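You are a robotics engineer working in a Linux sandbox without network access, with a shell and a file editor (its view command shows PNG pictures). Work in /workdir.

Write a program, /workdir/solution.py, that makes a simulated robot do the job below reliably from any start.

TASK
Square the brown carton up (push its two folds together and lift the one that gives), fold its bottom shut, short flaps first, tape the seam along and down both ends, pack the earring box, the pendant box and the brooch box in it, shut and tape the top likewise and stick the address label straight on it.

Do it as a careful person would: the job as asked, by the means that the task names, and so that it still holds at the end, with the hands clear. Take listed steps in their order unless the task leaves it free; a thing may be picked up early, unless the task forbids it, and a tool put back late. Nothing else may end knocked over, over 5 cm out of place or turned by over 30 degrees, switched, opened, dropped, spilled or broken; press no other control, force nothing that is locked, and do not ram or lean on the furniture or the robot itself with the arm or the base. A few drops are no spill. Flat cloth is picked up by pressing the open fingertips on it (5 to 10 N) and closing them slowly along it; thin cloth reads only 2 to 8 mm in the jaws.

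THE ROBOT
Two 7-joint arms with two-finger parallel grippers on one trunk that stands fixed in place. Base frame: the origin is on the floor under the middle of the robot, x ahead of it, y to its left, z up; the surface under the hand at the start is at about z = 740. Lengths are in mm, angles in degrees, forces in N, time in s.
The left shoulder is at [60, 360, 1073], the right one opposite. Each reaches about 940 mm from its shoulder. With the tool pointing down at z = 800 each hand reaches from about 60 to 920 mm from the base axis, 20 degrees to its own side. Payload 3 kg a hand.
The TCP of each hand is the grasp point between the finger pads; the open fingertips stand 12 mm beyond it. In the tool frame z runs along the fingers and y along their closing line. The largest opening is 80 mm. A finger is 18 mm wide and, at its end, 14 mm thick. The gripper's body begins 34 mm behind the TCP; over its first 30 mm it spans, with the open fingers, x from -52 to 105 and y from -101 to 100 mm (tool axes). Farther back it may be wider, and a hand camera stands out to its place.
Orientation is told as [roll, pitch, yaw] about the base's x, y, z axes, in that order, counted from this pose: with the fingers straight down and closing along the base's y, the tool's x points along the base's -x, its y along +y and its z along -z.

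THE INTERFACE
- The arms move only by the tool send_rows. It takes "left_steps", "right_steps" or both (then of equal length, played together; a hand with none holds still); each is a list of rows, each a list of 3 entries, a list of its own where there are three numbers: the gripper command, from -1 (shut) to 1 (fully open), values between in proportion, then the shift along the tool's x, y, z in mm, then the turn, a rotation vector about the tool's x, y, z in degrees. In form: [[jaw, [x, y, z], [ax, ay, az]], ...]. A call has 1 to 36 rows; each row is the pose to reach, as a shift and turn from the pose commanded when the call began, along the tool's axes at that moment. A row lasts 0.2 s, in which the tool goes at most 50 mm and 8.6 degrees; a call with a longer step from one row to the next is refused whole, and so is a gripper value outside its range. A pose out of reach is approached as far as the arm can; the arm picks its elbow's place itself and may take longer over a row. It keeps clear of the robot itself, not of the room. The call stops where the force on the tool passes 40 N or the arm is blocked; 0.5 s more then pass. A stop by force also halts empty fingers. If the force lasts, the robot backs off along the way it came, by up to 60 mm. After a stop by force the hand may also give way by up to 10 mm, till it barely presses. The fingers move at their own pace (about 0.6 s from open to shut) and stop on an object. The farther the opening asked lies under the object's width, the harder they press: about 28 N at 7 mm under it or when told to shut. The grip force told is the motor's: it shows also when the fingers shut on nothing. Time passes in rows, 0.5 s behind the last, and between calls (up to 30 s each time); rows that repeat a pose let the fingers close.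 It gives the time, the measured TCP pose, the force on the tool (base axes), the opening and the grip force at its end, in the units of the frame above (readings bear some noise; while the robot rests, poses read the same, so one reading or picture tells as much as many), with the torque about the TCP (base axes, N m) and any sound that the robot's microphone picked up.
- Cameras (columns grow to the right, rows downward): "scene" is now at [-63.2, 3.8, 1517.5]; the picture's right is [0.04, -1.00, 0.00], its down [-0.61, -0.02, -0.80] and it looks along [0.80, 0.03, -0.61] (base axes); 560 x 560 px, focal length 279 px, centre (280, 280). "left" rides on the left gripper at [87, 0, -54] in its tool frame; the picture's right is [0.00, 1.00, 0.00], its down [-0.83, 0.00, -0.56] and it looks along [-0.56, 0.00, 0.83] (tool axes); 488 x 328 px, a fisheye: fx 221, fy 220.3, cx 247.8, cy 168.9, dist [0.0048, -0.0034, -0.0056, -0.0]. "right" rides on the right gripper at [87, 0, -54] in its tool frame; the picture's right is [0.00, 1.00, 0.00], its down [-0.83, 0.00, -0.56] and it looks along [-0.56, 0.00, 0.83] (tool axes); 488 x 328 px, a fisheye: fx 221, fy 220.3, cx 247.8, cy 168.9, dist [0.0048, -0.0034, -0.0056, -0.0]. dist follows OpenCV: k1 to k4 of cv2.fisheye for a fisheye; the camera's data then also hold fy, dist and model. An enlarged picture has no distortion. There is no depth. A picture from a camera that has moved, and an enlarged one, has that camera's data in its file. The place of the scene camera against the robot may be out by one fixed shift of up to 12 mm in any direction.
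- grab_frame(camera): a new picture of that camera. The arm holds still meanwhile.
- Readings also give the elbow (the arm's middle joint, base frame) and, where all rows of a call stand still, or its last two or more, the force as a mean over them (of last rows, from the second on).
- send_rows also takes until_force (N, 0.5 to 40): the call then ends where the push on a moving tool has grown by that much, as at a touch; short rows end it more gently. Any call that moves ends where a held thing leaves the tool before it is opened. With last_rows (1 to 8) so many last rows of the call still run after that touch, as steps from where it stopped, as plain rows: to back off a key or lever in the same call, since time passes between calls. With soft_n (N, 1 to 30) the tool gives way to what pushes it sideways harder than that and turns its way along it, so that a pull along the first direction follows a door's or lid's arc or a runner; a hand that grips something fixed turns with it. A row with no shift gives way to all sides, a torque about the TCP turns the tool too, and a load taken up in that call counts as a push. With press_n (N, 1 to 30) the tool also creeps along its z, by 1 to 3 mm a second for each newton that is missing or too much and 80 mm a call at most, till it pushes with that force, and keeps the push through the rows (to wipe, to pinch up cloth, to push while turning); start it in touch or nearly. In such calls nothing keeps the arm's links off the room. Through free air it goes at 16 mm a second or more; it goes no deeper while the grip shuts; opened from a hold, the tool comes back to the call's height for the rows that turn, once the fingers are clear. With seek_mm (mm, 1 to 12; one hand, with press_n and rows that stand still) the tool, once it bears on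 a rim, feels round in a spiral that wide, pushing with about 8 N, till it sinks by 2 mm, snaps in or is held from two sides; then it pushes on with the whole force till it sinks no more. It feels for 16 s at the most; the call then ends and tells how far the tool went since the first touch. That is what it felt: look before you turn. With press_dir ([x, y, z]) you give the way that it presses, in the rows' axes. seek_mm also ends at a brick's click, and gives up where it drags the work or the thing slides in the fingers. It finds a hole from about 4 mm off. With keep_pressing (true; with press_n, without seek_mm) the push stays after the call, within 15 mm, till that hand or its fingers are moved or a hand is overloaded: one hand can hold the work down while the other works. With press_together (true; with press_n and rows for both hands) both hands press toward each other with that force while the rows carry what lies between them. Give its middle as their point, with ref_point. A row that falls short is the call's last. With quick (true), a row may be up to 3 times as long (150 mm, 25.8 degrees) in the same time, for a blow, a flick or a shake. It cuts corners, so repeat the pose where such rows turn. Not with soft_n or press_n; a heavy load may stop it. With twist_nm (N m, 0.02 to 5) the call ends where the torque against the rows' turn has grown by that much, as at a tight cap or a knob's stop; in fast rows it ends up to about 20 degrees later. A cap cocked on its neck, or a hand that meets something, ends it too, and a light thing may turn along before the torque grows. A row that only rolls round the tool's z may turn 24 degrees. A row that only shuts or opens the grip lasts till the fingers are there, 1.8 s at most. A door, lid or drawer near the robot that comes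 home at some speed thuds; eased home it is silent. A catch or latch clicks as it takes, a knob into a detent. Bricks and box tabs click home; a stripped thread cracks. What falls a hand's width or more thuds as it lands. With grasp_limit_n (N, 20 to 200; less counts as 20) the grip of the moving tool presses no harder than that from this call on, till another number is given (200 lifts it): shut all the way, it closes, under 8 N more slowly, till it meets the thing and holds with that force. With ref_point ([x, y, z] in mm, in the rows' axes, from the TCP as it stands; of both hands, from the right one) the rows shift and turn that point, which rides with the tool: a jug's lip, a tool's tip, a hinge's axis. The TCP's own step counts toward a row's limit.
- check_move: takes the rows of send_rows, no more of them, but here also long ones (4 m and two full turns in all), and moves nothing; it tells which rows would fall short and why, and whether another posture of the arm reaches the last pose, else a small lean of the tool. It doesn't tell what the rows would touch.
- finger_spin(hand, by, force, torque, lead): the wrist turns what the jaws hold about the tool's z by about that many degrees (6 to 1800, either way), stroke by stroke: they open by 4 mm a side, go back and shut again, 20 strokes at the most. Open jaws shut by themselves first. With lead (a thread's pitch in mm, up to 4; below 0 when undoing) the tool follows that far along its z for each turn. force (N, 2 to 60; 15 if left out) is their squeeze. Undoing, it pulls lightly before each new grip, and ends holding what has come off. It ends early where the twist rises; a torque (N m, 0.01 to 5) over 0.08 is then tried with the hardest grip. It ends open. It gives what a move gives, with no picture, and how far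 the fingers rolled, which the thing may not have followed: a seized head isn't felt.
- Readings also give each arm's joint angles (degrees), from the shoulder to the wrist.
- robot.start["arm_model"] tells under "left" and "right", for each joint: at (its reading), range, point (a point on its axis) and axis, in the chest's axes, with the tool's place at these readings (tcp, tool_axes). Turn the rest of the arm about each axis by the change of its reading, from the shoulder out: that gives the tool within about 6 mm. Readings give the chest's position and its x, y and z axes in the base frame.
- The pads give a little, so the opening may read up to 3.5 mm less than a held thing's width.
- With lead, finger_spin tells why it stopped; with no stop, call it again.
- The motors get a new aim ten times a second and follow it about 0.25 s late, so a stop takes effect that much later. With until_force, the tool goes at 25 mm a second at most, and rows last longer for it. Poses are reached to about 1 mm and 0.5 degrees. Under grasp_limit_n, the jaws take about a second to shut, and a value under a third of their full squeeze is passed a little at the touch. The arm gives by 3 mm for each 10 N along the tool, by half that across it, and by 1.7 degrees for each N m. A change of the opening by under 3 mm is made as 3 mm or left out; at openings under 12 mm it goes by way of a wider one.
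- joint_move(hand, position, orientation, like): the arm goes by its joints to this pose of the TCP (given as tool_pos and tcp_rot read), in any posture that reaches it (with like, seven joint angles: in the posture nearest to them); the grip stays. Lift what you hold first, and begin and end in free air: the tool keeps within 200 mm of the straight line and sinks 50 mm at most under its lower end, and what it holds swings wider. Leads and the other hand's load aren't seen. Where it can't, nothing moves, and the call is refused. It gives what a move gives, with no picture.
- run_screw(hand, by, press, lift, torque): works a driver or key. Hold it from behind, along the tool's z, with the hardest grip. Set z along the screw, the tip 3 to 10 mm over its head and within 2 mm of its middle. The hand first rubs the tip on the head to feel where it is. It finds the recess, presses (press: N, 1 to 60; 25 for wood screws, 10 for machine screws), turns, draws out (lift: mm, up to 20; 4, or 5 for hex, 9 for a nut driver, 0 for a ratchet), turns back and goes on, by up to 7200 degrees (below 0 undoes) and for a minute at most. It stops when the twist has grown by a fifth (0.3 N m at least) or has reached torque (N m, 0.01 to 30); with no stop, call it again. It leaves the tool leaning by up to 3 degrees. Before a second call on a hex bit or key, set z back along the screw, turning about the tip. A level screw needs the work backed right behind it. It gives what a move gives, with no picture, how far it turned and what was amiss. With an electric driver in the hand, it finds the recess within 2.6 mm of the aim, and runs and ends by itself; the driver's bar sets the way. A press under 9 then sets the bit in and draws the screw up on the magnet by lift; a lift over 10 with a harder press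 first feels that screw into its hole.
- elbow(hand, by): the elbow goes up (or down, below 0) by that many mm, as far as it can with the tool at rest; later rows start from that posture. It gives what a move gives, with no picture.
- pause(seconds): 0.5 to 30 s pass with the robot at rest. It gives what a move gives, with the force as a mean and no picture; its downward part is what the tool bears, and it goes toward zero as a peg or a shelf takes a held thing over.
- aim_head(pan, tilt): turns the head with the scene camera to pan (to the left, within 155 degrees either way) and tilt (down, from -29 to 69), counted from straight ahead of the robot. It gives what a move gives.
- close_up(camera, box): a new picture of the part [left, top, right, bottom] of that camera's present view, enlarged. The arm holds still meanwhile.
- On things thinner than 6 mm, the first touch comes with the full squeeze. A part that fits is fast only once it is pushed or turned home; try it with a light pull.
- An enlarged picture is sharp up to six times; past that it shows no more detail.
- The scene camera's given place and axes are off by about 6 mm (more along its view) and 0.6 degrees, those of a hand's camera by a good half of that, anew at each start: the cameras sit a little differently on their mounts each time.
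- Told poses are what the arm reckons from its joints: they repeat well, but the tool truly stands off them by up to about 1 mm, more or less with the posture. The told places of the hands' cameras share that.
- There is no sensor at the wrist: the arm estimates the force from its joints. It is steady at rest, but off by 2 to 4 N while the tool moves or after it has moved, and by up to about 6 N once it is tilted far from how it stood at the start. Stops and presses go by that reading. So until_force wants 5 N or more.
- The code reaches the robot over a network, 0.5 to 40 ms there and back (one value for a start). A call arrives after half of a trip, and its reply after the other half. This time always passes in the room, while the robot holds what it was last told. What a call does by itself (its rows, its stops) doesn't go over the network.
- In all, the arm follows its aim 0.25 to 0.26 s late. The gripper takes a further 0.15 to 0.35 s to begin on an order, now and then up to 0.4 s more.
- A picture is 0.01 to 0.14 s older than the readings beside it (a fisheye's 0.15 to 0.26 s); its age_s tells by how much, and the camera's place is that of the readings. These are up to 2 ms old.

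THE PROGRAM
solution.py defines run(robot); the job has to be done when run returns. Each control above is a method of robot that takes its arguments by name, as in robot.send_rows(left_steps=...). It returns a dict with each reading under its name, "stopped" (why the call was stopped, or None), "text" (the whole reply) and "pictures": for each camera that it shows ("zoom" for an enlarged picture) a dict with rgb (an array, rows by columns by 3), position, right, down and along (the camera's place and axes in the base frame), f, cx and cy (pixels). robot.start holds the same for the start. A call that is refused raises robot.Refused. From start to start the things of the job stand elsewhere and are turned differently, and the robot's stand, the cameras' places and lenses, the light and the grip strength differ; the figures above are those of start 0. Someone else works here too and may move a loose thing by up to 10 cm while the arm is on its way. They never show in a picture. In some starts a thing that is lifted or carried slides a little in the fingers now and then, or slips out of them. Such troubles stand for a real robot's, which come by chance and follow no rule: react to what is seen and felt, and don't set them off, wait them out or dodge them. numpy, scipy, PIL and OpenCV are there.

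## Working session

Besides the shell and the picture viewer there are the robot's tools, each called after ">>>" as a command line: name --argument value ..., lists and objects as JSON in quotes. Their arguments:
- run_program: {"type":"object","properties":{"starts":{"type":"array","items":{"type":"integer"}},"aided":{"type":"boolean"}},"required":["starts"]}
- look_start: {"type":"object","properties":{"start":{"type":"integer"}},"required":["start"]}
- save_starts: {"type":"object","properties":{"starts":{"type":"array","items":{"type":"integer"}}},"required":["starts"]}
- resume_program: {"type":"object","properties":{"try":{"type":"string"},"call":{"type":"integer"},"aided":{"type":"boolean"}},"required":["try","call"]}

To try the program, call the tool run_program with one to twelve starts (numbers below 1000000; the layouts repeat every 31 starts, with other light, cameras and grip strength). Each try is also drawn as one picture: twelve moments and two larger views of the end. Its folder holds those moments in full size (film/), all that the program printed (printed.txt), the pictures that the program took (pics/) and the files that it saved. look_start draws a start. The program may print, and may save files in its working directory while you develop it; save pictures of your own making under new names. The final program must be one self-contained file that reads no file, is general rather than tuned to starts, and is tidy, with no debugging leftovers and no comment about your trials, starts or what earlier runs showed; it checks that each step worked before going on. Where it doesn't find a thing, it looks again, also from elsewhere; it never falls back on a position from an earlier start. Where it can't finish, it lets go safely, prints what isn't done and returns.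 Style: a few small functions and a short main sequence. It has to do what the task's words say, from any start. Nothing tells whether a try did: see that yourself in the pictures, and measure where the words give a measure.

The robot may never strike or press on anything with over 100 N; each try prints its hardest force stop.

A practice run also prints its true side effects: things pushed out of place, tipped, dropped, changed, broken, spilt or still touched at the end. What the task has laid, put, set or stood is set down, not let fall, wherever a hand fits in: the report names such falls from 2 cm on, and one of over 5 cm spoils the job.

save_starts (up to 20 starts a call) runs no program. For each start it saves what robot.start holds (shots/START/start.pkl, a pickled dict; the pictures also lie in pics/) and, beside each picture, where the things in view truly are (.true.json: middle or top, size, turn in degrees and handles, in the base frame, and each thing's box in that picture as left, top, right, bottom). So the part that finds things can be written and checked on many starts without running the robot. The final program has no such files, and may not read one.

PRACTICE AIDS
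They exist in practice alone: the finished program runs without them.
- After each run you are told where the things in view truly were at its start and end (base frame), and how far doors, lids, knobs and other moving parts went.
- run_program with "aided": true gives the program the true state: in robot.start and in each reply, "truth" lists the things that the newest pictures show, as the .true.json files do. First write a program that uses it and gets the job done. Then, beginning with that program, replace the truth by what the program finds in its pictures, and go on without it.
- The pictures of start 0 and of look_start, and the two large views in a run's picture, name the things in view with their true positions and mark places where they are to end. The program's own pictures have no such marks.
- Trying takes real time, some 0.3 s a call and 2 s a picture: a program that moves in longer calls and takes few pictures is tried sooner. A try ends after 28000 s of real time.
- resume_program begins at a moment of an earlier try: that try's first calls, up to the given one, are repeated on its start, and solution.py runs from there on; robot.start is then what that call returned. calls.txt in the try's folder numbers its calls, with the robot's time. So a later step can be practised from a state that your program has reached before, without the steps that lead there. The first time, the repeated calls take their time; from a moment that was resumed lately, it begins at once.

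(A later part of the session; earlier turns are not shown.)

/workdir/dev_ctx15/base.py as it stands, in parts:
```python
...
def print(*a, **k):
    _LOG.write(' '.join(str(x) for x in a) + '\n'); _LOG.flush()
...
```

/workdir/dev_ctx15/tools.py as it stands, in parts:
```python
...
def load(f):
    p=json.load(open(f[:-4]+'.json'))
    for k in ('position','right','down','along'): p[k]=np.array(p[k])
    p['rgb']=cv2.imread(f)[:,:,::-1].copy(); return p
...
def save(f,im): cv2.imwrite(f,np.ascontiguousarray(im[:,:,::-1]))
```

>>> run_program --starts '[271,277,278,279,280,281,282,283,284,285,286,302]'

```text
start 271: the program ran to its end; ended at 1100 s after 529 calls; force stops 0; side effects: none; picture: runs/122_start271/film.png
truly, at the start (base frame, mm): brown carton middle [705.0, -203.0, 742.0], turned -77.0 degrees; earring box middle [758.0, -5.0, 755.0], turned 154.0 degrees; brown carton inside top [661.0, -213.0, 818.0], turned -77.0 degrees; pendant box middle [696.0, 188.0, 754.0], turned -93.0 degrees; brooch box middle [877.0, -12.0, 756.0], turned 0.0 degrees; address label middle [838.0, 142.0, 815.0], turned -83.0 degrees; brown carton front bottom flap middle [618.0, -223.0, 742.0], turned to 0.0 degrees (shut 90.0, open 0.0); brown carton back bottom flap middle [652.0, -369.0, 751.0], turned to 0.0 degrees (shut 90.0, open 0.0); brown carton left bottom flap middle [614.0, -188.0, 748.0], turned to 0.0 degrees (shut 90.0, open 0.0); brown carton back wall middle [739.0, -349.0, 751.0], turned to 178.0 degrees (shut 90.0, open 0.0); brown carton left wall middle [697.0, -169.0, 748.0], turned to 2.0 degrees (shut 90.0, open 0.0); label feeder middle [864.0, 145.0, 777.0], turned -83.0 degrees; brown carton left top flap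 middle [780.0, -150.0, 748.0], turned to 0.0 degrees (shut 90.0, open 0.0); brown carton front top flap middle [791.0, -183.0, 742.0], turned to 0.0 degrees (shut 90.0, open 0.0); brown carton back top flap middle [825.0, -329.0, 751.0], turned to 0.0 degrees (shut 90.0, open 0.0)
truly, at the end (base frame, mm): brown carton middle [673.0, -200.0, 792.0], turned 168.0 degrees; brooch box middle [688.0, -119.0, 817.0], turned 77.0 degrees; address label middle [690.0, -90.0, 845.0], turned -102.0 degrees; brown carton front top flap middle [682.0, -163.0, 843.0], turned to 90.2 degrees (shut 90.0, open 0.0)
truly, parts that move: brown carton front bottom flap turns from 90 (shut) to 0 (open) degrees: 0 at the start, 0 to 90.3 on the way, 90 at the end; brown carton back bottom flap turns from 90 (shut) to 0 (open) degrees: 0 at the start, 0 to 90.3 on the way, 90 at the end; brown carton left bottom flap turns from 90 (shut) to 0 (open) degrees: 0 at the start, 0 to 163.5 on the way, 89.7 at the end; brown carton back wall turns from 90 (shut) to 0 (open) degrees: 178 at the start, 45 to 178 on the way, 91.7 at the end; brown carton left wall turns from 90 (shut) to 0 (open) degrees: 2 at the start, 2 to 135 on the way, 88.3 at the end; brown carton left top flap turns from 90 (shut) to 0 (open) degrees: 0 at the start, 0 to 163.4 on the way, 90 at the end; brown carton front top flap turns from 90 (shut) to 0 (open) degrees: 0 at the start, -95.7 to 90.3 on the way, 90.2 at the end; brown carton back top flap turns from 90 (shut) to 0 (open) degrees: 0 at the start, -97.6 to 90.3 on the way, 90.3 at the end
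The carton is packed, taped and labelled.

start 277: the program ran to its end; ended at 967 s after 450 calls; force stops 0; side effects: none; picture: runs/122_start277/film.png
truly, at the start (base frame, mm): brown carton middle [650.0, -111.0, 742.0], turned -82.0 degrees; earring box middle [672.0, 292.0, 755.0], turned -49.0 degrees; brown carton inside top [606.0, -117.0, 818.0], turned -82.0 degrees; pendant box middle [829.0, 68.0, 754.0], turned 56.0 degrees; brooch box middle [632.0, 69.0, 756.0], turned 122.0 degrees; address label middle [857.0, 222.0, 815.0], turned -80.0 degrees; brown carton front bottom flap middle [563.0, -124.0, 742.0], turned to 0.0 degrees (shut 90.0, open 0.0); brown carton left bottom flap middle [561.0, -88.0, 748.0], turned to 0.0 degrees (shut 90.0, open 0.0); brown carton back bottom flap middle [584.0, -272.0, 751.0], turned to 0.0 degrees (shut 90.0, open 0.0); brown carton left wall middle [645.0, -76.0, 748.0], turned to 2.0 degrees (shut 90.0, open 0.0); brown carton back wall middle [672.0, -259.0, 751.0], turned to 178.0 degrees (shut 90.0, open 0.0); brown carton left top flap middle [729.0, -64.0, 748.0], turned to 0.0 degrees (shut 90.0, open 0.0); brown carton front top flap middle [738.0, -98.0, 742.0], turned to 0.0 degrees (shut 90.0, open 0.0); brown carton back top flap middle [760.0, -246.0, 751.0], turned to 0.0 degrees (shut 90.0, open 0.0); label feeder middle [883.0, 226.0, 777.0], turned -80.0 degrees; red tape gun middle [739.0, -489.0, 769.0], turned -8.0 degrees
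truly, at the end (base frame, mm): brown carton middle [630.0, -169.0, 792.0], turned 175.0 degrees; brooch box middle [635.0, -86.0, 817.0], turned 84.0 degrees; address label middle [635.0, -57.0, 845.0], turned -95.0 degrees; red tape gun middle [749.0, -493.0, 769.0], turned -6.0 degrees; brown carton front top flap middle [634.0, -131.0, 843.0], turned to 90.2 degrees (shut 90.0, open 0.0)
truly, parts that move: brown carton front bottom flap turns from 90 (shut) to 0 (open) degrees: 0 at the start, -0.2 to 90.3 on the way, 90 at the end; brown carton left bottom flap turns from 90 (shut) to 0 (open) degrees: 0 at the start, 0 to 166 on the way, 89.7 at the end; brown carton back bottom flap turns from 90 (shut) to 0 (open) degrees: 0 at the start, 0 to 90.4 on the way, 90 at the end; brown carton left wall turns from 90 (shut) to 0 (open) degrees: 2 at the start, 2 to 135 on the way, 87.7 at the end; brown carton back wall turns from 90 (shut) to 0 (open) degrees: 178 at the start, 45 to 178 on the way, 92.3 at the end; brown carton left top flap turns from 90 (shut) to 0 (open) degrees: 0 at the start, 0 to 164.8 on the way, 90 at the end; brown carton front top flap turns from 90 (shut) to 0 (open) degrees: 0 at the start, -95.4 to 90.4 on the way, 90.2 at the end; brown carton back top flap turns from 90 (shut) to 0 (open) degrees: 0 at the start, -98.2 to 90.3 on the way, 90.3 at the end
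The carton is packed, taped and labelled.

start 278: the program ran to its end; ended at 1151 s after 521 calls; force stops 0; side effects: none; picture: runs/122_start278/film.png
truly, at the start (base frame, mm): brown carton middle [715.0, -170.0, 742.0], turned -90.0 degrees; earring box middle [615.0, 4.0, 755.0], turned -58.0 degrees; brown carton inside top [670.0, -170.0, 818.0], turned -90.0 degrees; pendant box middle [643.0, 169.0, 754.0], turned 24.0 degrees; brooch box middle [782.0, 193.0, 756.0], turned -168.0 degrees; address label middle [840.0, 85.0, 815.0], turned -90.0 degrees; brown carton back bottom flap middle [626.0, -320.0, 751.0], turned to 0.0 degrees (shut 90.0, open 0.0); brown carton back wall middle [715.0, -320.0, 751.0], turned to 178.0 degrees (shut 90.0, open 0.0); brown carton front bottom flap middle [626.0, -170.0, 742.0], turned to 0.0 degrees (shut 90.0, open 0.0); brown carton left bottom flap middle [630.0, -135.0, 748.0], turned to 0.0 degrees (shut 90.0, open 0.0); brown carton left wall middle [715.0, -135.0, 748.0], turned to 2.0 degrees (shut 90.0, open 0.0); brown carton back top flap middle [804.0, -320.0, 751.0], turned to 0.0 degrees (shut 90.0, open 0.0); label feeder middle [866.0, 85.0, 777.0], turned -90.0 degrees; brown carton front top flap middle [804.0, -170.0, 742.0], turned to 0.0 degrees (shut 90.0, open 0.0); red tape gun middle [749.0, -571.0, 769.0], turned 10.0 degrees; brown carton left top flap middle [800.0, -135.0, 748.0], turned to 0.0 degrees (shut 90.0, open 0.0)
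truly, at the end (base frame, mm): brown carton middle [639.0, -96.0, 792.0], turned -5.0 degrees; earring box middle [635.0, -177.0, 759.0], turned -11.0 degrees; pendant box middle [827.0, 193.0, 754.0], turned -94.0 degrees; brooch box middle [723.0, 227.0, 756.0], turned -166.0 degrees; address label middle [840.0, 85.0, 815.0], turned -90.0 degrees; brown carton back top flap middle [629.0, -271.0, 875.0], turned to -36.4 degrees (shut 90.0, open 0.0); brown carton left top flap middle [525.0, -162.0, 878.0], turned to 1.3 degrees (shut 90.0, open 0.0); brown carton back wall middle [631.0, -249.0, 794.0], turned to 92.2 degrees (shut 90.0, open 0.0); red tape gun middle [754.0, -571.0, 769.0], turned 9.0 degrees; brown carton left wall middle [524.0, -162.0, 793.0], turned to 87.8 degrees (shut 90.0, open 0.0); brown carton back bottom flap middle [634.0, -212.0, 742.0], turned to 89.5 degrees (shut 90.0, open 0.0); brown carton right top flap middle [746.0, -182.0, 878.0], turned to 1.1 degrees (shut 90.0, open 0.0)
truly, parts that move: brown carton back bottom flap turns from 90 (shut) to 0 (open) degrees: 0 at the start, 0 to 90.3 on the way, 89.5 at the end; brown carton back wall turns from 90 (shut) to 0 (open) degrees: 178 at the start, 45 to 178 on the way, 92.2 at the end; brown carton front bottom flap turns from 90 (shut) to 0 (open) degrees: 0 at the start, 0 to 90.3 on the way, 89.9 at the end; brown carton left bottom flap turns from 90 (shut) to 0 (open) degrees: 0 at the start, 0 to 166.4 on the way, 89.7 at the end; brown carton left wall turns from 90 (shut) to 0 (open) degrees: 2 at the start, 2 to 135 on the way, 87.8 at the end; brown carton back top flap turns from 90 (shut) to 0 (open) degrees: 0 at the start, -95.8 to 1.5 on the way, -36.4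 at the end; brown carton front top flap turns from 90 (shut) to 0 (open) degrees: 0 at the start, -96.8 to 2.1 on the way, -36.2 at the end; brown carton left top flap turns from 90 (shut) to 0 (open) degrees: 0 at the start, 0 to 4.3 on the way, 1.3 at the end
Stopped because the pendant box cannot be got at. Not done: pack the boxes, fold the top shut, tape the top, stick the label on, put the tape gun back

start 279: the program ran to its end; ended at 952 s after 372 calls; force stops 0; side effects: none; picture: runs/122_start279/film.png
truly, at the start (base frame, mm): brown carton middle [729.0, -187.0, 742.0], turned -104.0 degrees; earring box middle [606.0, 71.0, 755.0], turned -10.0 degrees; brown carton inside top [686.0, -177.0, 818.0], turned -104.0 degrees; pendant box middle [721.0, 157.0, 754.0], turned -142.0 degrees; brooch box middle [675.0, 249.0, 756.0], turned 178.0 degrees; address label middle [804.0, 21.0, 815.0], turned -90.0 degrees; brown carton back bottom flap middle [607.0, -311.0, 751.0], turned to 0.0 degrees (shut 90.0, open 0.0); brown carton back wall middle [693.0, -333.0, 751.0], turned to 178.0 degrees (shut 90.0, open 0.0); brown carton front bottom flap middle [643.0, -166.0, 742.0], turned to 0.0 degrees (shut 90.0, open 0.0); brown carton left bottom flap middle [655.0, -133.0, 748.0], turned to 0.0 degrees (shut 90.0, open 0.0); brown carton back top flap middle [779.0, -354.0, 751.0], turned to 0.0 degrees (shut 90.0, open 0.0); brown carton left wall middle [738.0, -153.0, 748.0], turned to 2.0 degrees (shut 90.0, open 0.0); brown carton front top flap middle [815.0, -209.0, 742.0], turned to 0.0 degrees (shut 90.0, open 0.0); red tape gun middle [725.0, -541.0, 769.0], turned 8.0 degrees; brown carton left top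 flap middle [820.0, -174.0, 748.0], turned to 0.0 degrees (shut 90.0, open 0.0)
truly, at the end (base frame, mm): brown carton middle [632.0, -243.0, 792.0], turned 175.0 degrees; brooch box middle [637.0, -156.0, 817.0], turned 86.0 degrees; address label middle [635.0, -132.0, 845.0], turned -95.0 degrees; brown carton front top flap middle [635.0, -205.0, 843.0], turned to 90.2 degrees (shut 90.0, open 0.0); red tape gun middle [735.0, -539.0, 769.0], turned 7.0 degrees; brown carton right top flap middle [563.0, -160.0, 839.0], turned to 90.0 degrees (shut 90.0, open 0.0); brown carton right wall middle [525.0, -157.0, 792.0], turned to 88.7 degrees (shut 90.0, open 0.0); brown carton front bottom flap middle [635.0, -205.0, 742.0], turned to 90.0 degrees (shut 90.0, open 0.0); brown carton left top flap middle [710.0, -173.0, 839.0], turned to 90.0 degrees (shut 90.0, open 0.0)
truly, parts that move: brown carton back bottom flap turns from 90 (shut) to 0 (open) degrees: 0 at the start, 0 to 90.3 on the way, 90 at the end; brown carton back wall turns from 90 (shut) to 0 (open) degrees: 178 at the start, 45 to 178 on the way, 91.3 at the end; brown carton front bottom flap turns from 90 (shut) to 0 (open) degrees: 0 at the start, 0 to 90.3 on the way, 90 at the end; brown carton left bottom flap turns from 90 (shut) to 0 (open) degrees: 0 at the start, 0 to 166.3 on the way, 89.7 at the end; brown carton back top flap turns from 90 (shut) to 0 (open) degrees: 0 at the start, -96 to 90.3 on the way, 90.3 at the end; brown carton left wall turns from 90 (shut) to 0 (open) degrees: 2 at the start, 2 to 135 on the way, 88.7 at the end; brown carton front top flap turns from 90 (shut) to 0 (open) degrees: 0 at the start, -95.2 to 90.3 on the way, 90.2 at the end; brown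 carton left top flap turns from 90 (shut) to 0 (open) degrees: 0 at the start, 0 to 162.3 on the way, 90 at the end
The carton is packed, taped and labelled.

start 280: the program ran to its end; ended at 1071 s after 438 calls; force stops 0; side effects: none; picture: runs/122_start280/film.png
truly, at the start (base frame, mm): brown carton middle [710.0, -149.0, 742.0], turned -64.0 degrees; earring box middle [796.0, 85.0, 755.0], turned 18.0 degrees; brown carton inside top [670.0, -168.0, 818.0], turned -64.0 degrees; pendant box middle [756.0, 248.0, 754.0], turned 52.0 degrees; brooch box middle [674.0, 118.0, 756.0], turned 171.0 degrees; address label middle [908.0, 179.0, 815.0], turned -92.0 degrees; brown carton back bottom flap middle [696.0, -322.0, 751.0], turned to 0.0 degrees (shut 90.0, open 0.0); brown carton front bottom flap middle [630.0, -188.0, 742.0], turned to 0.0 degrees (shut 90.0, open 0.0); brown carton left bottom flap middle [618.0, -155.0, 748.0], turned to 0.0 degrees (shut 90.0, open 0.0); brown carton back wall middle [776.0, -283.0, 751.0], turned to 178.0 degrees (shut 90.0, open 0.0); brown carton left wall middle [694.0, -117.0, 748.0], turned to 2.0 degrees (shut 90.0, open 0.0); red tape gun middle [766.0, -484.0, 769.0], turned 10.0 degrees; brown carton back top flap middle [856.0, -243.0, 751.0], turned to 0.0 degrees (shut 90.0, open 0.0); brown carton front top flap middle [789.0, -109.0, 742.0], turned to 0.0 degrees (shut 90.0, open 0.0); brown carton left top flap middle [770.0, -79.0, 748.0], turned to 0.0 degrees (shut 90.0, open 0.0)
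truly, at the end (base frame, mm): brown carton middle [668.0, -197.0, 792.0], turned 168.0 degrees; brooch box middle [683.0, -111.0, 817.0], turned 77.0 degrees; address label middle [684.0, -87.0, 845.0], turned -102.0 degrees; red tape gun middle [777.0, -483.0, 769.0], turned 9.0 degrees; brown carton front top flap middle [676.0, -159.0, 843.0], turned to 90.2 degrees (shut 90.0, open 0.0)
truly, parts that move: brown carton back bottom flap turns from 90 (shut) to 0 (open) degrees: 0 at the start, 0 to 90.3 on the way, 90 at the end; brown carton front bottom flap turns from 90 (shut) to 0 (open) degrees: 0 at the start, 0 to 90.3 on the way, 90 at the end; brown carton left bottom flap turns from 90 (shut) to 0 (open) degrees: 0 at the start, 0 to 167.3 on the way, 89.7 at the end; brown carton back wall turns from 90 (shut) to 0 (open) degrees: 178 at the start, 45.3 to 178 on the way, 91.9 at the end; brown carton left wall turns from 90 (shut) to 0 (open) degrees: 2 at the start, 2 to 134.7 on the way, 88.1 at the end; brown carton back top flap turns from 90 (shut) to 0 (open) degrees: 0 at the start, -96 to 90.3 on the way, 90.3 at the end; brown carton front top flap turns from 90 (shut) to 0 (open) degrees: 0 at the start, -95.6 to 90.3 on the way, 90.2 at the end; brown carton left top flap turns from 90 (shut) to 0 (open) degrees: 0 at the start, 0 to 165.3 on the way, 90 at the end
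The carton is packed, taped and labelled.

start 281: the program ran to its end; ended at 987 s after 419 calls; force stops 0; side effects: none; picture: runs/122_start281/film.png
truly, at the start (base frame, mm): brown carton middle [668.0, -182.0, 742.0], turned -97.0 degrees; earring box middle [690.0, -5.0, 755.0], turned 87.0 degrees; brown carton inside top [624.0, -177.0, 818.0], turned -97.0 degrees; pendant box middle [674.0, 206.0, 754.0], turned 101.0 degrees; brooch box middle [812.0, -20.0, 756.0], turned -153.0 degrees; address label middle [852.0, 97.0, 815.0], turned -94.0 degrees; brown carton back bottom flap middle [562.0, -320.0, 751.0], turned to 0.0 degrees (shut 90.0, open 0.0); brown carton back wall middle [650.0, -331.0, 751.0], turned to 178.0 degrees (shut 90.0, open 0.0); brown carton back top flap middle [738.0, -341.0, 751.0], turned to 0.0 degrees (shut 90.0, open 0.0); red tape gun middle [730.0, -552.0, 769.0], turned 11.0 degrees; brown carton front bottom flap middle [580.0, -171.0, 742.0], turned to 0.0 degrees (shut 90.0, open 0.0); brown carton left bottom flap middle [588.0, -137.0, 748.0], turned to 0.0 degrees (shut 90.0, open 0.0); brown carton left wall middle [672.0, -147.0, 748.0], turned to 2.0 degrees (shut 90.0, open 0.0); brown carton front top flap middle [756.0, -193.0, 742.0], turned to 0.0 degrees (shut 90.0, open 0.0); brown carton left top flap middle [757.0, -157.0, 748.0], turned to 0.0 degrees (shut 90.0, open 0.0)
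truly, at the end (base frame, mm): brown carton middle [631.0, -252.0, 792.0], turned 174.0 degrees; brooch box middle [637.0, -168.0, 817.0], turned -97.0 degrees; address label middle [633.0, -140.0, 845.0], turned -96.0 degrees; brown carton front top flap middle [635.0, -214.0, 843.0], turned to 90.2 degrees (shut 90.0, open 0.0); red tape gun middle [741.0, -550.0, 769.0], turned 10.0 degrees; brown carton right top flap middle [563.0, -167.0, 839.0], turned to 90.0 degrees (shut 90.0, open 0.0); brown carton right wall middle [525.0, -165.0, 792.0], turned to 88.4 degrees (shut 90.0, open 0.0); brown carton left top flap middle [710.0, -184.0, 839.0], turned to 90.0 degrees (shut 90.0, open 0.0); brown carton back top flap middle [638.0, -137.0, 843.0], turned to 90.3 degrees (shut 90.0, open 0.0)
truly, parts that move: brown carton back bottom flap turns from 90 (shut) to 0 (open) degrees: 0 at the start, 0 to 90.3 on the way, 90 at the end; brown carton back wall turns from 90 (shut) to 0 (open) degrees: 178 at the start, 45 to 178 on the way, 91.6 at the end; brown carton back top flap turns from 90 (shut) to 0 (open) degrees: 0 at the start, -95 to 90.3 on the way, 90.3 at the end; brown carton front bottom flap turns from 90 (shut) to 0 (open) degrees: 0 at the start, 0 to 90.3 on the way, 90 at the end; brown carton left bottom flap turns from 90 (shut) to 0 (open) degrees: 0 at the start, 0 to 167.7 on the way, 89.7 at the end; brown carton left wall turns from 90 (shut) to 0 (open) degrees: 2 at the start, 2 to 135 on the way, 88.4 at the end; brown carton front top flap turns from 90 (shut) to 0 (open) degrees: 0 at the start, -95.8 to 90.3 on the way, 90.2 at the end; brown carton left top flap turns from 90 (shut) to 0 (open) degrees: 0 at the start, 0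 to 168 on the way, 90 at the end
The carton is packed, taped and labelled.

start 282: the program ran to its end; ended at 1073 s after 455 calls; force stops 0; side effects: none; picture: runs/122_start282/film.png
truly, at the start (base frame, mm): brown carton middle [680.0, -186.0, 742.0], turned -74.0 degrees; earring box middle [620.0, 41.0, 755.0], turned 161.0 degrees; brown carton inside top [637.0, -198.0, 818.0], turned -74.0 degrees; pendant box middle [681.0, 157.0, 754.0], turned 137.0 degrees; brooch box middle [705.0, -12.0, 756.0], turned 13.0 degrees; address label middle [879.0, 11.0, 815.0], turned -98.0 degrees; brown carton back bottom flap middle [635.0, -354.0, 751.0], turned to 0.0 degrees (shut 90.0, open 0.0); brown carton front bottom flap middle [594.0, -210.0, 742.0], turned to 0.0 degrees (shut 90.0, open 0.0); brown carton back wall middle [720.0, -330.0, 751.0], turned to 178.0 degrees (shut 90.0, open 0.0); brown carton left bottom flap middle [588.0, -175.0, 748.0], turned to 0.0 degrees (shut 90.0, open 0.0); brown carton left wall middle [670.0, -152.0, 748.0], turned to 2.0 degrees (shut 90.0, open 0.0); brown carton back top flap middle [806.0, -306.0, 751.0], turned to 0.0 degrees (shut 90.0, open 0.0); brown carton front top flap middle [765.0, -162.0, 742.0], turned to 0.0 degrees (shut 90.0, open 0.0); brown carton left top flap middle [752.0, -129.0, 748.0], turned to 0.0 degrees (shut 90.0, open 0.0); label feeder middle [905.0, 7.0, 777.0], turned -98.0 degrees; red tape gun middle [722.0, -654.0, 769.0], turned 10.0 degrees
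truly, at the end (base frame, mm): brown carton middle [632.0, -257.0, 792.0], turned 176.0 degrees; brooch box middle [636.0, -173.0, 817.0], turned -94.0 degrees; address label middle [635.0, -147.0, 845.0], turned -94.0 degrees; brown carton front top flap middle [635.0, -218.0, 843.0], turned to 90.2 degrees (shut 90.0, open 0.0); brown carton right top flap middle [562.0, -173.0, 839.0], turned to 90.0 degrees (shut 90.0, open 0.0); brown carton right wall middle [524.0, -172.0, 792.0], turned to 88.0 degrees (shut 90.0, open 0.0); red tape gun middle [733.0, -652.0, 769.0], turned 9.0 degrees; brown carton left top flap middle [709.0, -186.0, 839.0], turned to 90.0 degrees (shut 90.0, open 0.0); brown carton back top flap middle [635.0, -141.0, 843.0], turned to 90.3 degrees (shut 90.0, open 0.0)
truly, parts that move: brown carton back bottom flap turns from 90 (shut) to 0 (open) degrees: 0 at the start, 0 to 90.3 on the way, 90 at the end; brown carton front bottom flap turns from 90 (shut) to 0 (open) degrees: 0 at the start, 0 to 90.3 on the way, 90 at the end; brown carton back wall turns from 90 (shut) to 0 (open) degrees: 178 at the start, 45.4 to 178 on the way, 92 at the end; brown carton left bottom flap turns from 90 (shut) to 0 (open) degrees: 0 at the start, 0 to 166.5 on the way, 89.7 at the end; brown carton left wall turns from 90 (shut) to 0 (open) degrees: 2 at the start, 2 to 134.6 on the way, 88 at the end; brown carton back top flap turns from 90 (shut) to 0 (open) degrees: 0 at the start, -96.6 to 90.3 on the way, 90.3 at the end; brown carton front top flap turns from 90 (shut) to 0 (open) degrees: 0 at the start, -95.5 to 90.3 on the way, 90.2 at the end; brown carton left top flap turns from 90 (shut) to 0 (open) degrees: 0 at the start,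 0 to 165.9 on the way, 90 at the end
The carton is packed, taped and labelled.

start 283: the program ran to its end; ended at 945 s after 393 calls; force stops 0; side effects: none; picture: runs/122_start283/film.png
truly, at the start (base frame, mm): brown carton middle [715.0, -120.0, 742.0], turned -90.0 degrees; earring box middle [723.0, 204.0, 755.0], turned 68.0 degrees; brown carton inside top [670.0, -120.0, 818.0], turned -90.0 degrees; pendant box middle [587.0, 212.0, 754.0], turned 167.0 degrees; brooch box middle [691.0, 111.0, 756.0], turned 172.0 degrees; address label middle [840.0, 135.0, 815.0], turned -90.0 degrees; brown carton back bottom flap middle [626.0, -270.0, 751.0], turned to 0.0 degrees (shut 90.0, open 0.0); brown carton back wall middle [715.0, -270.0, 751.0], turned to 178.0 degrees (shut 90.0, open 0.0); brown carton front bottom flap middle [626.0, -120.0, 742.0], turned to 0.0 degrees (shut 90.0, open 0.0); brown carton left bottom flap middle [630.0, -85.0, 748.0], turned to 0.0 degrees (shut 90.0, open 0.0); brown carton back top flap middle [804.0, -270.0, 751.0], turned to 0.0 degrees (shut 90.0, open 0.0); brown carton left wall middle [715.0, -85.0, 748.0], turned to 2.0 degrees (shut 90.0, open 0.0); label feeder middle [866.0, 135.0, 777.0], turned -90.0 degrees; brown carton front top flap middle [804.0, -120.0, 742.0], turned to 0.0 degrees (shut 90.0, open 0.0); red tape gun middle [749.0, -521.0, 769.0], turned 10.0 degrees; brown carton left top flap middle [800.0, -85.0, 748.0], turned to 0.0 degrees (shut 90.0, open 0.0)
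truly, at the end (base frame, mm): brown carton middle [631.0, -232.0, 792.0], turned 176.0 degrees; brooch box middle [635.0, -148.0, 817.0], turned 86.0 degrees; address label middle [637.0, -121.0, 845.0], turned -94.0 degrees; brown carton front top flap middle [633.0, -194.0, 843.0], turned to 90.2 degrees (shut 90.0, open 0.0); red tape gun middle [760.0, -518.0, 769.0], turned 10.0 degrees; brown carton right top flap middle [560.0, -150.0, 839.0], turned to 90.0 degrees (shut 90.0, open 0.0); brown carton right wall middle [522.0, -148.0, 792.0], turned to 88.0 degrees (shut 90.0, open 0.0)
truly, parts that move: brown carton back bottom flap turns from 90 (shut) to 0 (open) degrees: 0 at the start, 0 to 90.3 on the way, 90 at the end; brown carton back wall turns from 90 (shut) to 0 (open) degrees: 178 at the start, 45 to 178 on the way, 92 at the end; brown carton front bottom flap turns from 90 (shut) to 0 (open) degrees: 0 at the start, 0 to 90.3 on the way, 90 at the end; brown carton left bottom flap turns from 90 (shut) to 0 (open) degrees: 0 at the start, 0 to 167.2 on the way, 89.7 at the end; brown carton back top flap turns from 90 (shut) to 0 (open) degrees: 0 at the start, -95.7 to 90.3 on the way, 90.3 at the end; brown carton left wall turns from 90 (shut) to 0 (open) degrees: 2 at the start, 2 to 135 on the way, 88 at the end; brown carton front top flap turns from 90 (shut) to 0 (open) degrees: 0 at the start, -95.4 to 90.3 on the way, 90.2 at the end; brown carton left top flap turns from 90 (shut) to 0 (open) degrees: 0 at the start, 0 to 165.9 on the way, 90 at the end
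The carton is packed, taped and labelled.

start 284: the program ran to its end; ended at 1064 s after 530 calls; force stops 0; side effects: none; picture: runs/122_start284/film.png
truly, at the start (base frame, mm): brown carton middle [715.0, -270.0, 742.0], turned -90.0 degrees; earring box middle [597.0, -24.0, 755.0], turned 143.0 degrees; brown carton inside top [670.0, -270.0, 818.0], turned -90.0 degrees; pendant box middle [698.0, 119.0, 754.0], turned -50.0 degrees; brooch box middle [749.0, -40.0, 756.0], turned 151.0 degrees; address label middle [840.0, -15.0, 815.0], turned -90.0 degrees; brown carton front bottom flap middle [626.0, -270.0, 742.0], turned to 0.0 degrees (shut 90.0, open 0.0); brown carton left bottom flap middle [630.0, -235.0, 748.0], turned to 0.0 degrees (shut 90.0, open 0.0); brown carton back bottom flap middle [626.0, -420.0, 751.0], turned to 0.0 degrees (shut 90.0, open 0.0); brown carton left wall middle [715.0, -235.0, 748.0], turned to 2.0 degrees (shut 90.0, open 0.0); brown carton back wall middle [715.0, -420.0, 751.0], turned to 178.0 degrees (shut 90.0, open 0.0); brown carton left top flap middle [800.0, -235.0, 748.0], turned to 0.0 degrees (shut 90.0, open 0.0); brown carton front top flap middle [804.0, -270.0, 742.0], turned to 0.0 degrees (shut 90.0, open 0.0); brown carton back top flap middle [804.0, -420.0, 751.0], turned to 0.0 degrees (shut 90.0, open 0.0)
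truly, at the end (base frame, mm): brown carton middle [635.0, -245.0, 792.0], turned 175.0 degrees; earring box middle [639.0, -159.0, 758.0], turned -5.0 degrees; pendant box middle [639.0, -160.0, 787.0], turned -5.0 degrees; brooch box middle [639.0, -160.0, 817.0], turned 175.0 degrees; address label middle [637.0, -134.0, 845.0], turned -95.0 degrees; brown carton front top flap middle [639.0, -206.0, 843.0], turned to 90.2 degrees (shut 90.0, open 0.0); brown carton right top flap middle [566.0, -160.0, 839.0], turned to 90.0 degrees (shut 90.0, open 0.0); brown carton right wall middle [528.0, -158.0, 792.0], turned to 88.2 degrees (shut 90.0, open 0.0); red tape gun middle [760.0, -669.0, 769.0], turned 9.0 degrees; brown carton left top flap middle [713.0, -175.0, 839.0], turned to 90.0 degrees (shut 90.0, open 0.0); brown carton back top flap middle [641.0, -129.0, 843.0], turned to 90.3 degrees (shut 90.0, open 0.0)
truly, parts that move: brown carton front bottom flap turns from 90 (shut) to 0 (open) degrees: 0 at the start, 0 to 90.3 on the way, 90 at the end; brown carton left bottom flap turns from 90 (shut) to 0 (open) degrees: 0 at the start, 0 to 164.1 on the way, 89.7 at the end; brown carton back bottom flap turns from 90 (shut) to 0 (open) degrees: 0 at the start, 0 to 90.3 on the way, 90 at the end; brown carton left wall turns from 90 (shut) to 0 (open) degrees: 2 at the start, 2 to 135 on the way, 88.2 at the end; brown carton back wall turns from 90 (shut) to 0 (open) degrees: 178 at the start, 45 to 178 on the way, 91.8 at the end; brown carton left top flap turns from 90 (shut) to 0 (open) degrees: 0 at the start, 0 to 163.5 on the way, 90 at the end; brown carton front top flap turns from 90 (shut) to 0 (open) degrees: 0 at the start, -94.9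 to 90.4 on the way, 90.2 at the end; brown carton back top flap turns from 90 (shut) to 0 (open) degrees: 0 at the start, -96.5 to 90.3 on the way, 90.3 at the end
The carton is packed, taped and labelled.

start 285: the program ran to its end; ended at 1031 s after 414 calls; force stops 0; side effects: none; picture: runs/122_start285/film.png
truly, at the start (base frame, mm): brown carton middle [730.0, -254.0, 742.0], turned -99.0 degrees; earring box middle [653.0, 165.0, 755.0], turned -102.0 degrees; brown carton inside top [686.0, -247.0, 818.0], turned -99.0 degrees; pendant box middle [860.0, -89.0, 754.0], turned -171.0 degrees; brooch box middle [732.0, 80.0, 756.0], turned -1.0 degrees; address label middle [840.0, 35.0, 815.0], turned -90.0 degrees; label feeder middle [866.0, 35.0, 777.0], turned -90.0 degrees; brown carton left bottom flap middle [652.0, -206.0, 748.0], turned to 0.0 degrees (shut 90.0, open 0.0); brown carton front bottom flap middle [642.0, -240.0, 742.0], turned to 0.0 degrees (shut 90.0, open 0.0); brown carton back bottom flap middle [618.0, -388.0, 751.0], turned to 0.0 degrees (shut 90.0, open 0.0); brown carton left wall middle [735.0, -219.0, 748.0], turned to 2.0 degrees (shut 90.0, open 0.0); brown carton back wall middle [706.0, -402.0, 751.0], turned to 178.0 degrees (shut 90.0, open 0.0)
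truly, at the end (base frame, mm): brown carton middle [633.0, -248.0, 792.0], turned 175.0 degrees; brooch box middle [637.0, -163.0, 817.0], turned -95.0 degrees; address label middle [636.0, -138.0, 845.0], turned -95.0 degrees; brown carton front top flap middle [637.0, -210.0, 843.0], turned to 90.2 degrees (shut 90.0, open 0.0); brown carton right top flap middle [564.0, -165.0, 839.0], turned to 90.0 degrees (shut 90.0, open 0.0); brown carton right wall middle [526.0, -162.0, 792.0], turned to 88.4 degrees (shut 90.0, open 0.0); red tape gun middle [760.0, -620.0, 769.0], turned 9.0 degrees; brown carton left top flap middle [711.0, -179.0, 839.0], turned to 90.0 degrees (shut 90.0, open 0.0); brown carton back top flap middle [639.0, -133.0, 843.0], turned to 90.3 degrees (shut 90.0, open 0.0)
truly, parts that move: brown carton left bottom flap turns from 90 (shut) to 0 (open) degrees: 0 at the start, 0 to 163.8 on the way, 89.7 at the end; brown carton front bottom flap turns from 90 (shut) to 0 (open) degrees: 0 at the start, 0 to 90.3 on the way, 90 at the end; brown carton back bottom flap turns from 90 (shut) to 0 (open) degrees: 0 at the start, 0 to 90.3 on the way, 90 at the end; brown carton left wall turns from 90 (shut) to 0 (open) degrees: 2 at the start, 2 to 135 on the way, 88.4 at the end; brown carton back wall turns from 90 (shut) to 0 (open) degrees: 178 at the start, 45 to 178 on the way, 91.6 at the end; brown carton back top flap turns from 90 (shut) to 0 (open) degrees: 0 at the start, -96.8 to 90.3 on the way, 90.3 at the end; brown carton right bottom flap turns from 90 (shut) to 0 (open) degrees: -0 at the start, -0 to 167.9 on the way, 89.8 at the end; brown carton front top flap turns from 90 (shut) to 0 (open) degrees: 0 at the start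, -95.2 to 90.3 on the way, 90.2 at the end
The carton is packed, taped and labelled.

start 286: the program ran to its end; ended at 1003 s after 431 calls; force stops 1, the hardest at 40 N; side effects: none; picture: runs/122_start286/film.png
truly, at the start (base frame, mm): brown carton middle [715.0, -220.0, 742.0], turned -90.0 degrees; earring box middle [597.0, 0.0, 755.0], turned -44.0 degrees; brown carton inside top [670.0, -220.0, 818.0], turned -90.0 degrees; pendant box middle [584.0, 166.0, 754.0], turned -99.0 degrees; brooch box middle [735.0, 62.0, 756.0], turned -167.0 degrees; address label middle [840.0, 35.0, 815.0], turned -90.0 degrees; brown carton front bottom flap middle [626.0, -220.0, 742.0], turned to 0.0 degrees (shut 90.0, open 0.0); brown carton left bottom flap middle [630.0, -185.0, 748.0], turned to 0.0 degrees (shut 90.0, open 0.0); brown carton back bottom flap middle [626.0, -370.0, 751.0], turned to 0.0 degrees (shut 90.0, open 0.0); brown carton left wall middle [715.0, -185.0, 748.0], turned to 2.0 degrees (shut 90.0, open 0.0); brown carton back wall middle [715.0, -370.0, 751.0], turned to 178.0 degrees (shut 90.0, open 0.0); label feeder middle [866.0, 35.0, 777.0], turned -90.0 degrees
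truly, at the end (base frame, mm): brown carton middle [633.0, -257.0, 792.0], turned 176.0 degrees; brooch box middle [637.0, -175.0, 817.0], turned -95.0 degrees; address label middle [637.0, -145.0, 845.0], turned -95.0 degrees; brown carton front top flap middle [636.0, -219.0, 843.0], turned to 90.2 degrees (shut 90.0, open 0.0); brown carton right top flap middle [563.0, -174.0, 839.0], turned to 90.0 degrees (shut 90.0, open 0.0); brown carton right wall middle [525.0, -172.0, 792.0], turned to 88.1 degrees (shut 90.0, open 0.0); red tape gun middle [760.0, -618.0, 769.0], turned 9.0 degrees; brown carton left top flap middle [710.0, -187.0, 839.0], turned to 90.0 degrees (shut 90.0, open 0.0); brown carton back top flap middle [637.0, -141.0, 843.0], turned to 90.3 degrees (shut 90.0, open 0.0)
truly, parts that move: brown carton front bottom flap turns from 90 (shut) to 0 (open) degrees: 0 at the start, 0 to 90.3 on the way, 90 at the end; brown carton left bottom flap turns from 90 (shut) to 0 (open) degrees: 0 at the start, 0 to 164.7 on the way, 89.7 at the end; brown carton back bottom flap turns from 90 (shut) to 0 (open) degrees: 0 at the start, 0 to 90.3 on the way, 90 at the end; brown carton left wall turns from 90 (shut) to 0 (open) degrees: 2 at the start, 2 to 135 on the way, 88.1 at the end; brown carton back wall turns from 90 (shut) to 0 (open) degrees: 178 at the start, 45 to 178 on the way, 91.9 at the end; brown carton right bottom flap turns from 90 (shut) to 0 (open) degrees: -0 at the start, -0.1 to 165.7 on the way, 89.8 at the end; brown carton back top flap turns from 90 (shut) to 0 (open) degrees: 0 at the start, -95.8 to 90.3 on the way, 90.3 at the end; brown carton front top flap turns from 90 (shut) to 0 (open) degrees: 0 at the start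, -95.9 to 90.3 on the way, 90.2 at the end
The carton is packed, taped and labelled.

start 302: the program ran to its end; ended at 1122 s after 504 calls; force stops 0; side effects: none; picture: runs/122_start302/film.png
truly, at the start (base frame, mm): brown carton middle [705.0, -203.0, 742.0], turned -77.0 degrees; earring box middle [758.0, -5.0, 755.0], turned 154.0 degrees; brown carton inside top [661.0, -213.0, 818.0], turned -77.0 degrees; pendant box middle [696.0, 188.0, 754.0], turned -93.0 degrees; brooch box middle [877.0, -12.0, 756.0], turned 0.0 degrees; address label middle [838.0, 142.0, 815.0], turned -83.0 degrees; brown carton back bottom flap middle [652.0, -369.0, 751.0], turned to 0.0 degrees (shut 90.0, open 0.0); brown carton front bottom flap middle [618.0, -223.0, 742.0], turned to 0.0 degrees (shut 90.0, open 0.0); brown carton left bottom flap middle [614.0, -188.0, 748.0], turned to 0.0 degrees (shut 90.0, open 0.0); brown carton back wall middle [739.0, -349.0, 751.0], turned to 178.0 degrees (shut 90.0, open 0.0); label feeder middle [864.0, 145.0, 777.0], turned -83.0 degrees; brown carton left wall middle [697.0, -169.0, 748.0], turned to 2.0 degrees (shut 90.0, open 0.0); brown carton back top flap middle [825.0, -329.0, 751.0], turned to 0.0 degrees (shut 90.0, open 0.0); brown carton front top flap middle [791.0, -183.0, 742.0], turned to 0.0 degrees (shut 90.0, open 0.0); brown carton left top flap middle [780.0, -150.0, 748.0], turned to 0.0 degrees (shut 90.0, open 0.0)
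truly, at the end (base frame, mm): brown carton middle [670.0, -207.0, 792.0], turned 167.0 degrees; brooch box middle [686.0, -125.0, 817.0], turned 167.0 degrees; address label middle [685.0, -98.0, 845.0], turned -103.0 degrees; brown carton front top flap middle [678.0, -170.0, 843.0], turned to 90.2 degrees (shut 90.0, open 0.0)
truly, parts that move: brown carton back bottom flap turns from 90 (shut) to 0 (open) degrees: 0 at the start, 0 to 90.3 on the way, 90 at the end; brown carton front bottom flap turns from 90 (shut) to 0 (open) degrees: 0 at the start, 0 to 90.3 on the way, 90 at the end; brown carton left bottom flap turns from 90 (shut) to 0 (open) degrees: 0 at the start, 0 to 162.3 on the way, 89.7 at the end; brown carton back wall turns from 90 (shut) to 0 (open) degrees: 178 at the start, 45 to 178 on the way, 91.7 at the end; brown carton left wall turns from 90 (shut) to 0 (open) degrees: 2 at the start, 2 to 135 on the way, 88.3 at the end; brown carton back top flap turns from 90 (shut) to 0 (open) degrees: 0 at the start, -97.9 to 90.3 on the way, 90.3 at the end; brown carton front top flap turns from 90 (shut) to 0 (open) degrees: 0 at the start, -95.8 to 90.3 on the way, 90.2 at the end; brown carton left top flap turns from 90 (shut) to 0 (open) degrees: 0 at the start, 0 to 164.6 on the way, 90 at the end
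The carton is packed, taped and labelled.
```

```bash
cd /workdir; cp solution.py sol_v5.py; timeout 150 python3 dev/t27.py runs/122_start{271,277,279,280,281,282,283,284,285,286,302}; python3 - <<'E'
from PIL import Image, ImageDraw
import glob, json
fs=[f for f in sorted(glob.glob('runs/122_start278/pics/*_zoom.png')) if json.load(open(f[:-3]+'json'))['position'][2]>1400]
print(len(fs))
fs=fs[-36:]
W=Image.new('RGB',(1620,720))
for i,f in enumerate(fs):
    im=Image.open(f).convert('RGB'); im.thumbnail((180,180)); ImageDraw.Draw(im).text((4,4),f.split('/')[-1][:3],fill='cyan'); W.paste(im,(i%9*180,i//9*180))
W.save('m3.png')
E
```

```text
67
```

View /workdir/m.png

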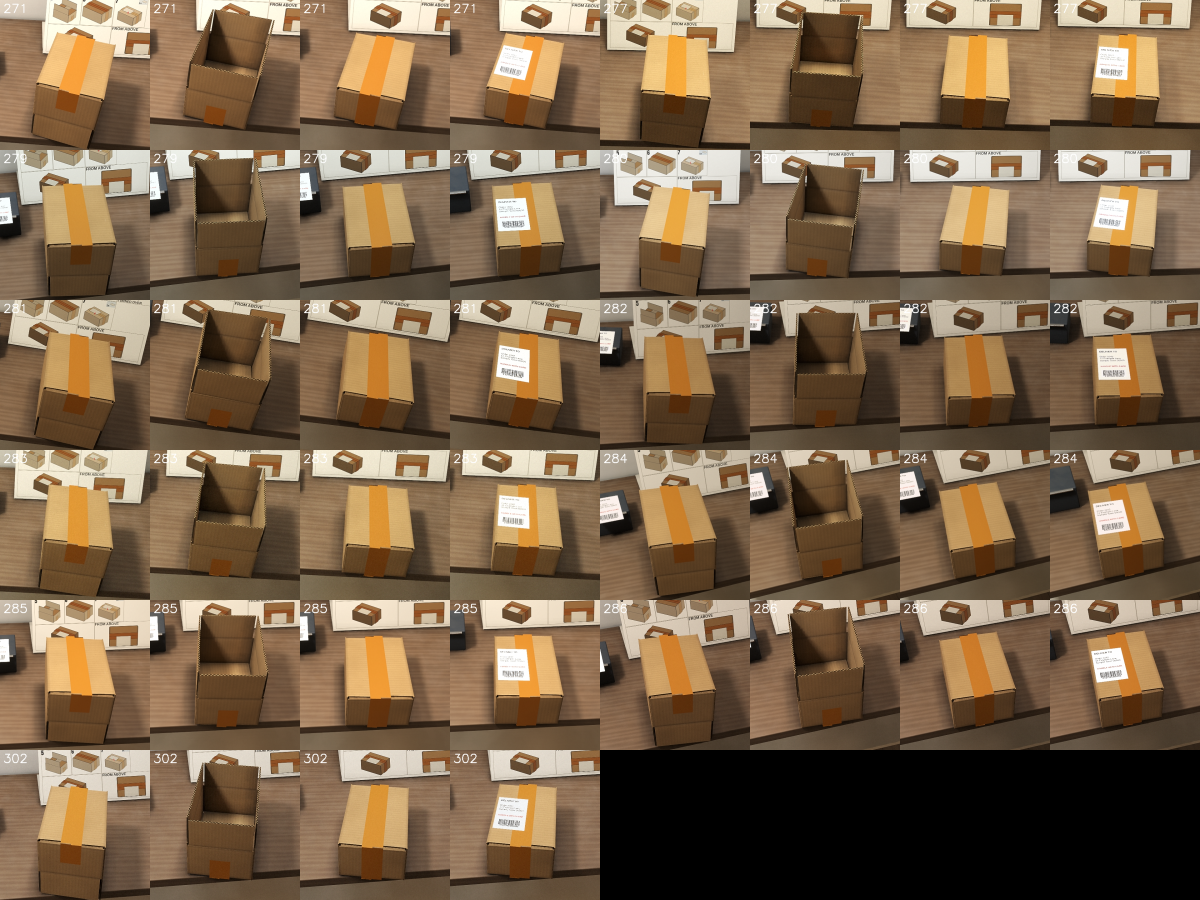

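View /workdir/m1.png

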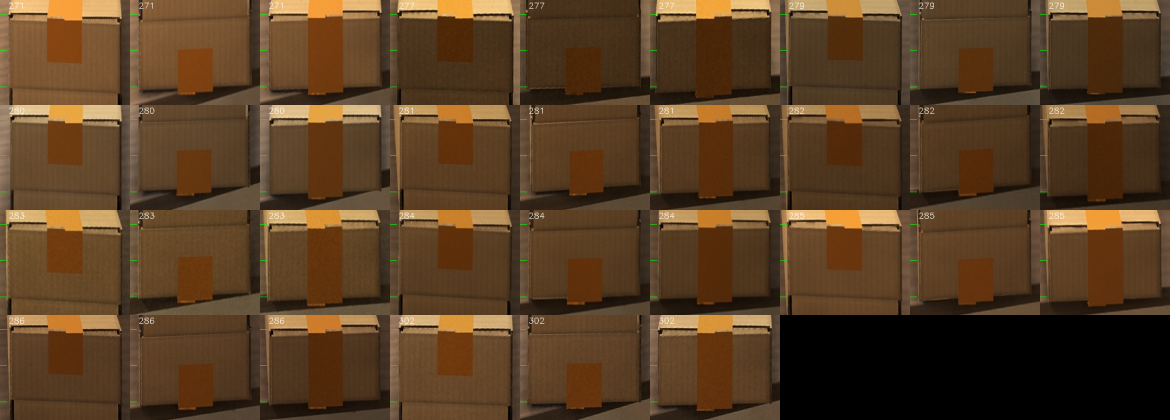

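View /workdir/m3.png

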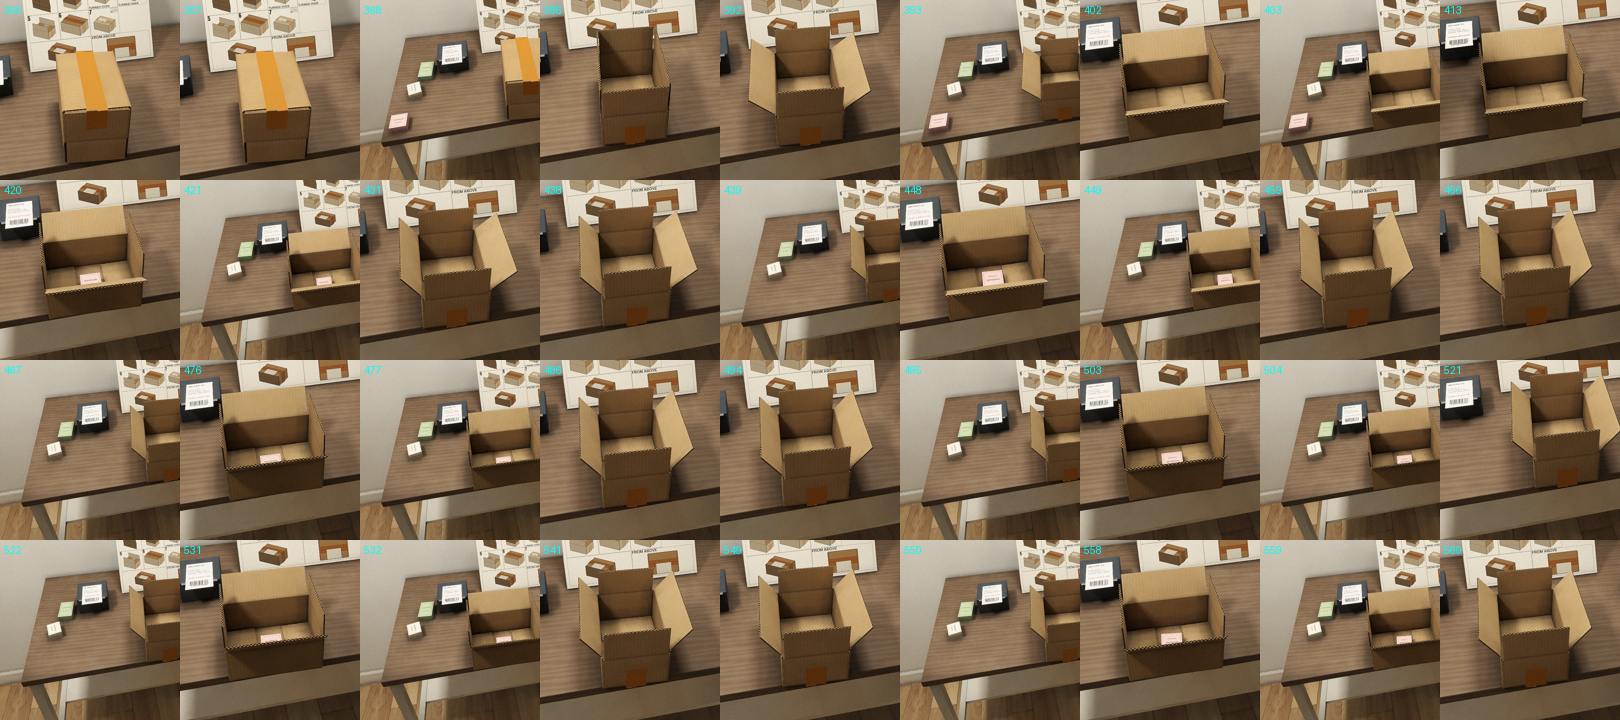

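```bash
cd /workdir; cmp solution.py runs/122_start302/solution.py && echo identical; grep -n "open(\|truth\|imwrite\|pickle\|imread" solution.py; grep -n "print(" solution.py; python3 -c "import solution" && echo ok
```

```text
identical
1528:            print(f'Stopped because {trouble}. Not done:', ', '.join(list(stages)[n:]))
1532:    print('The carton is packed, taped and labelled.')
ok
```

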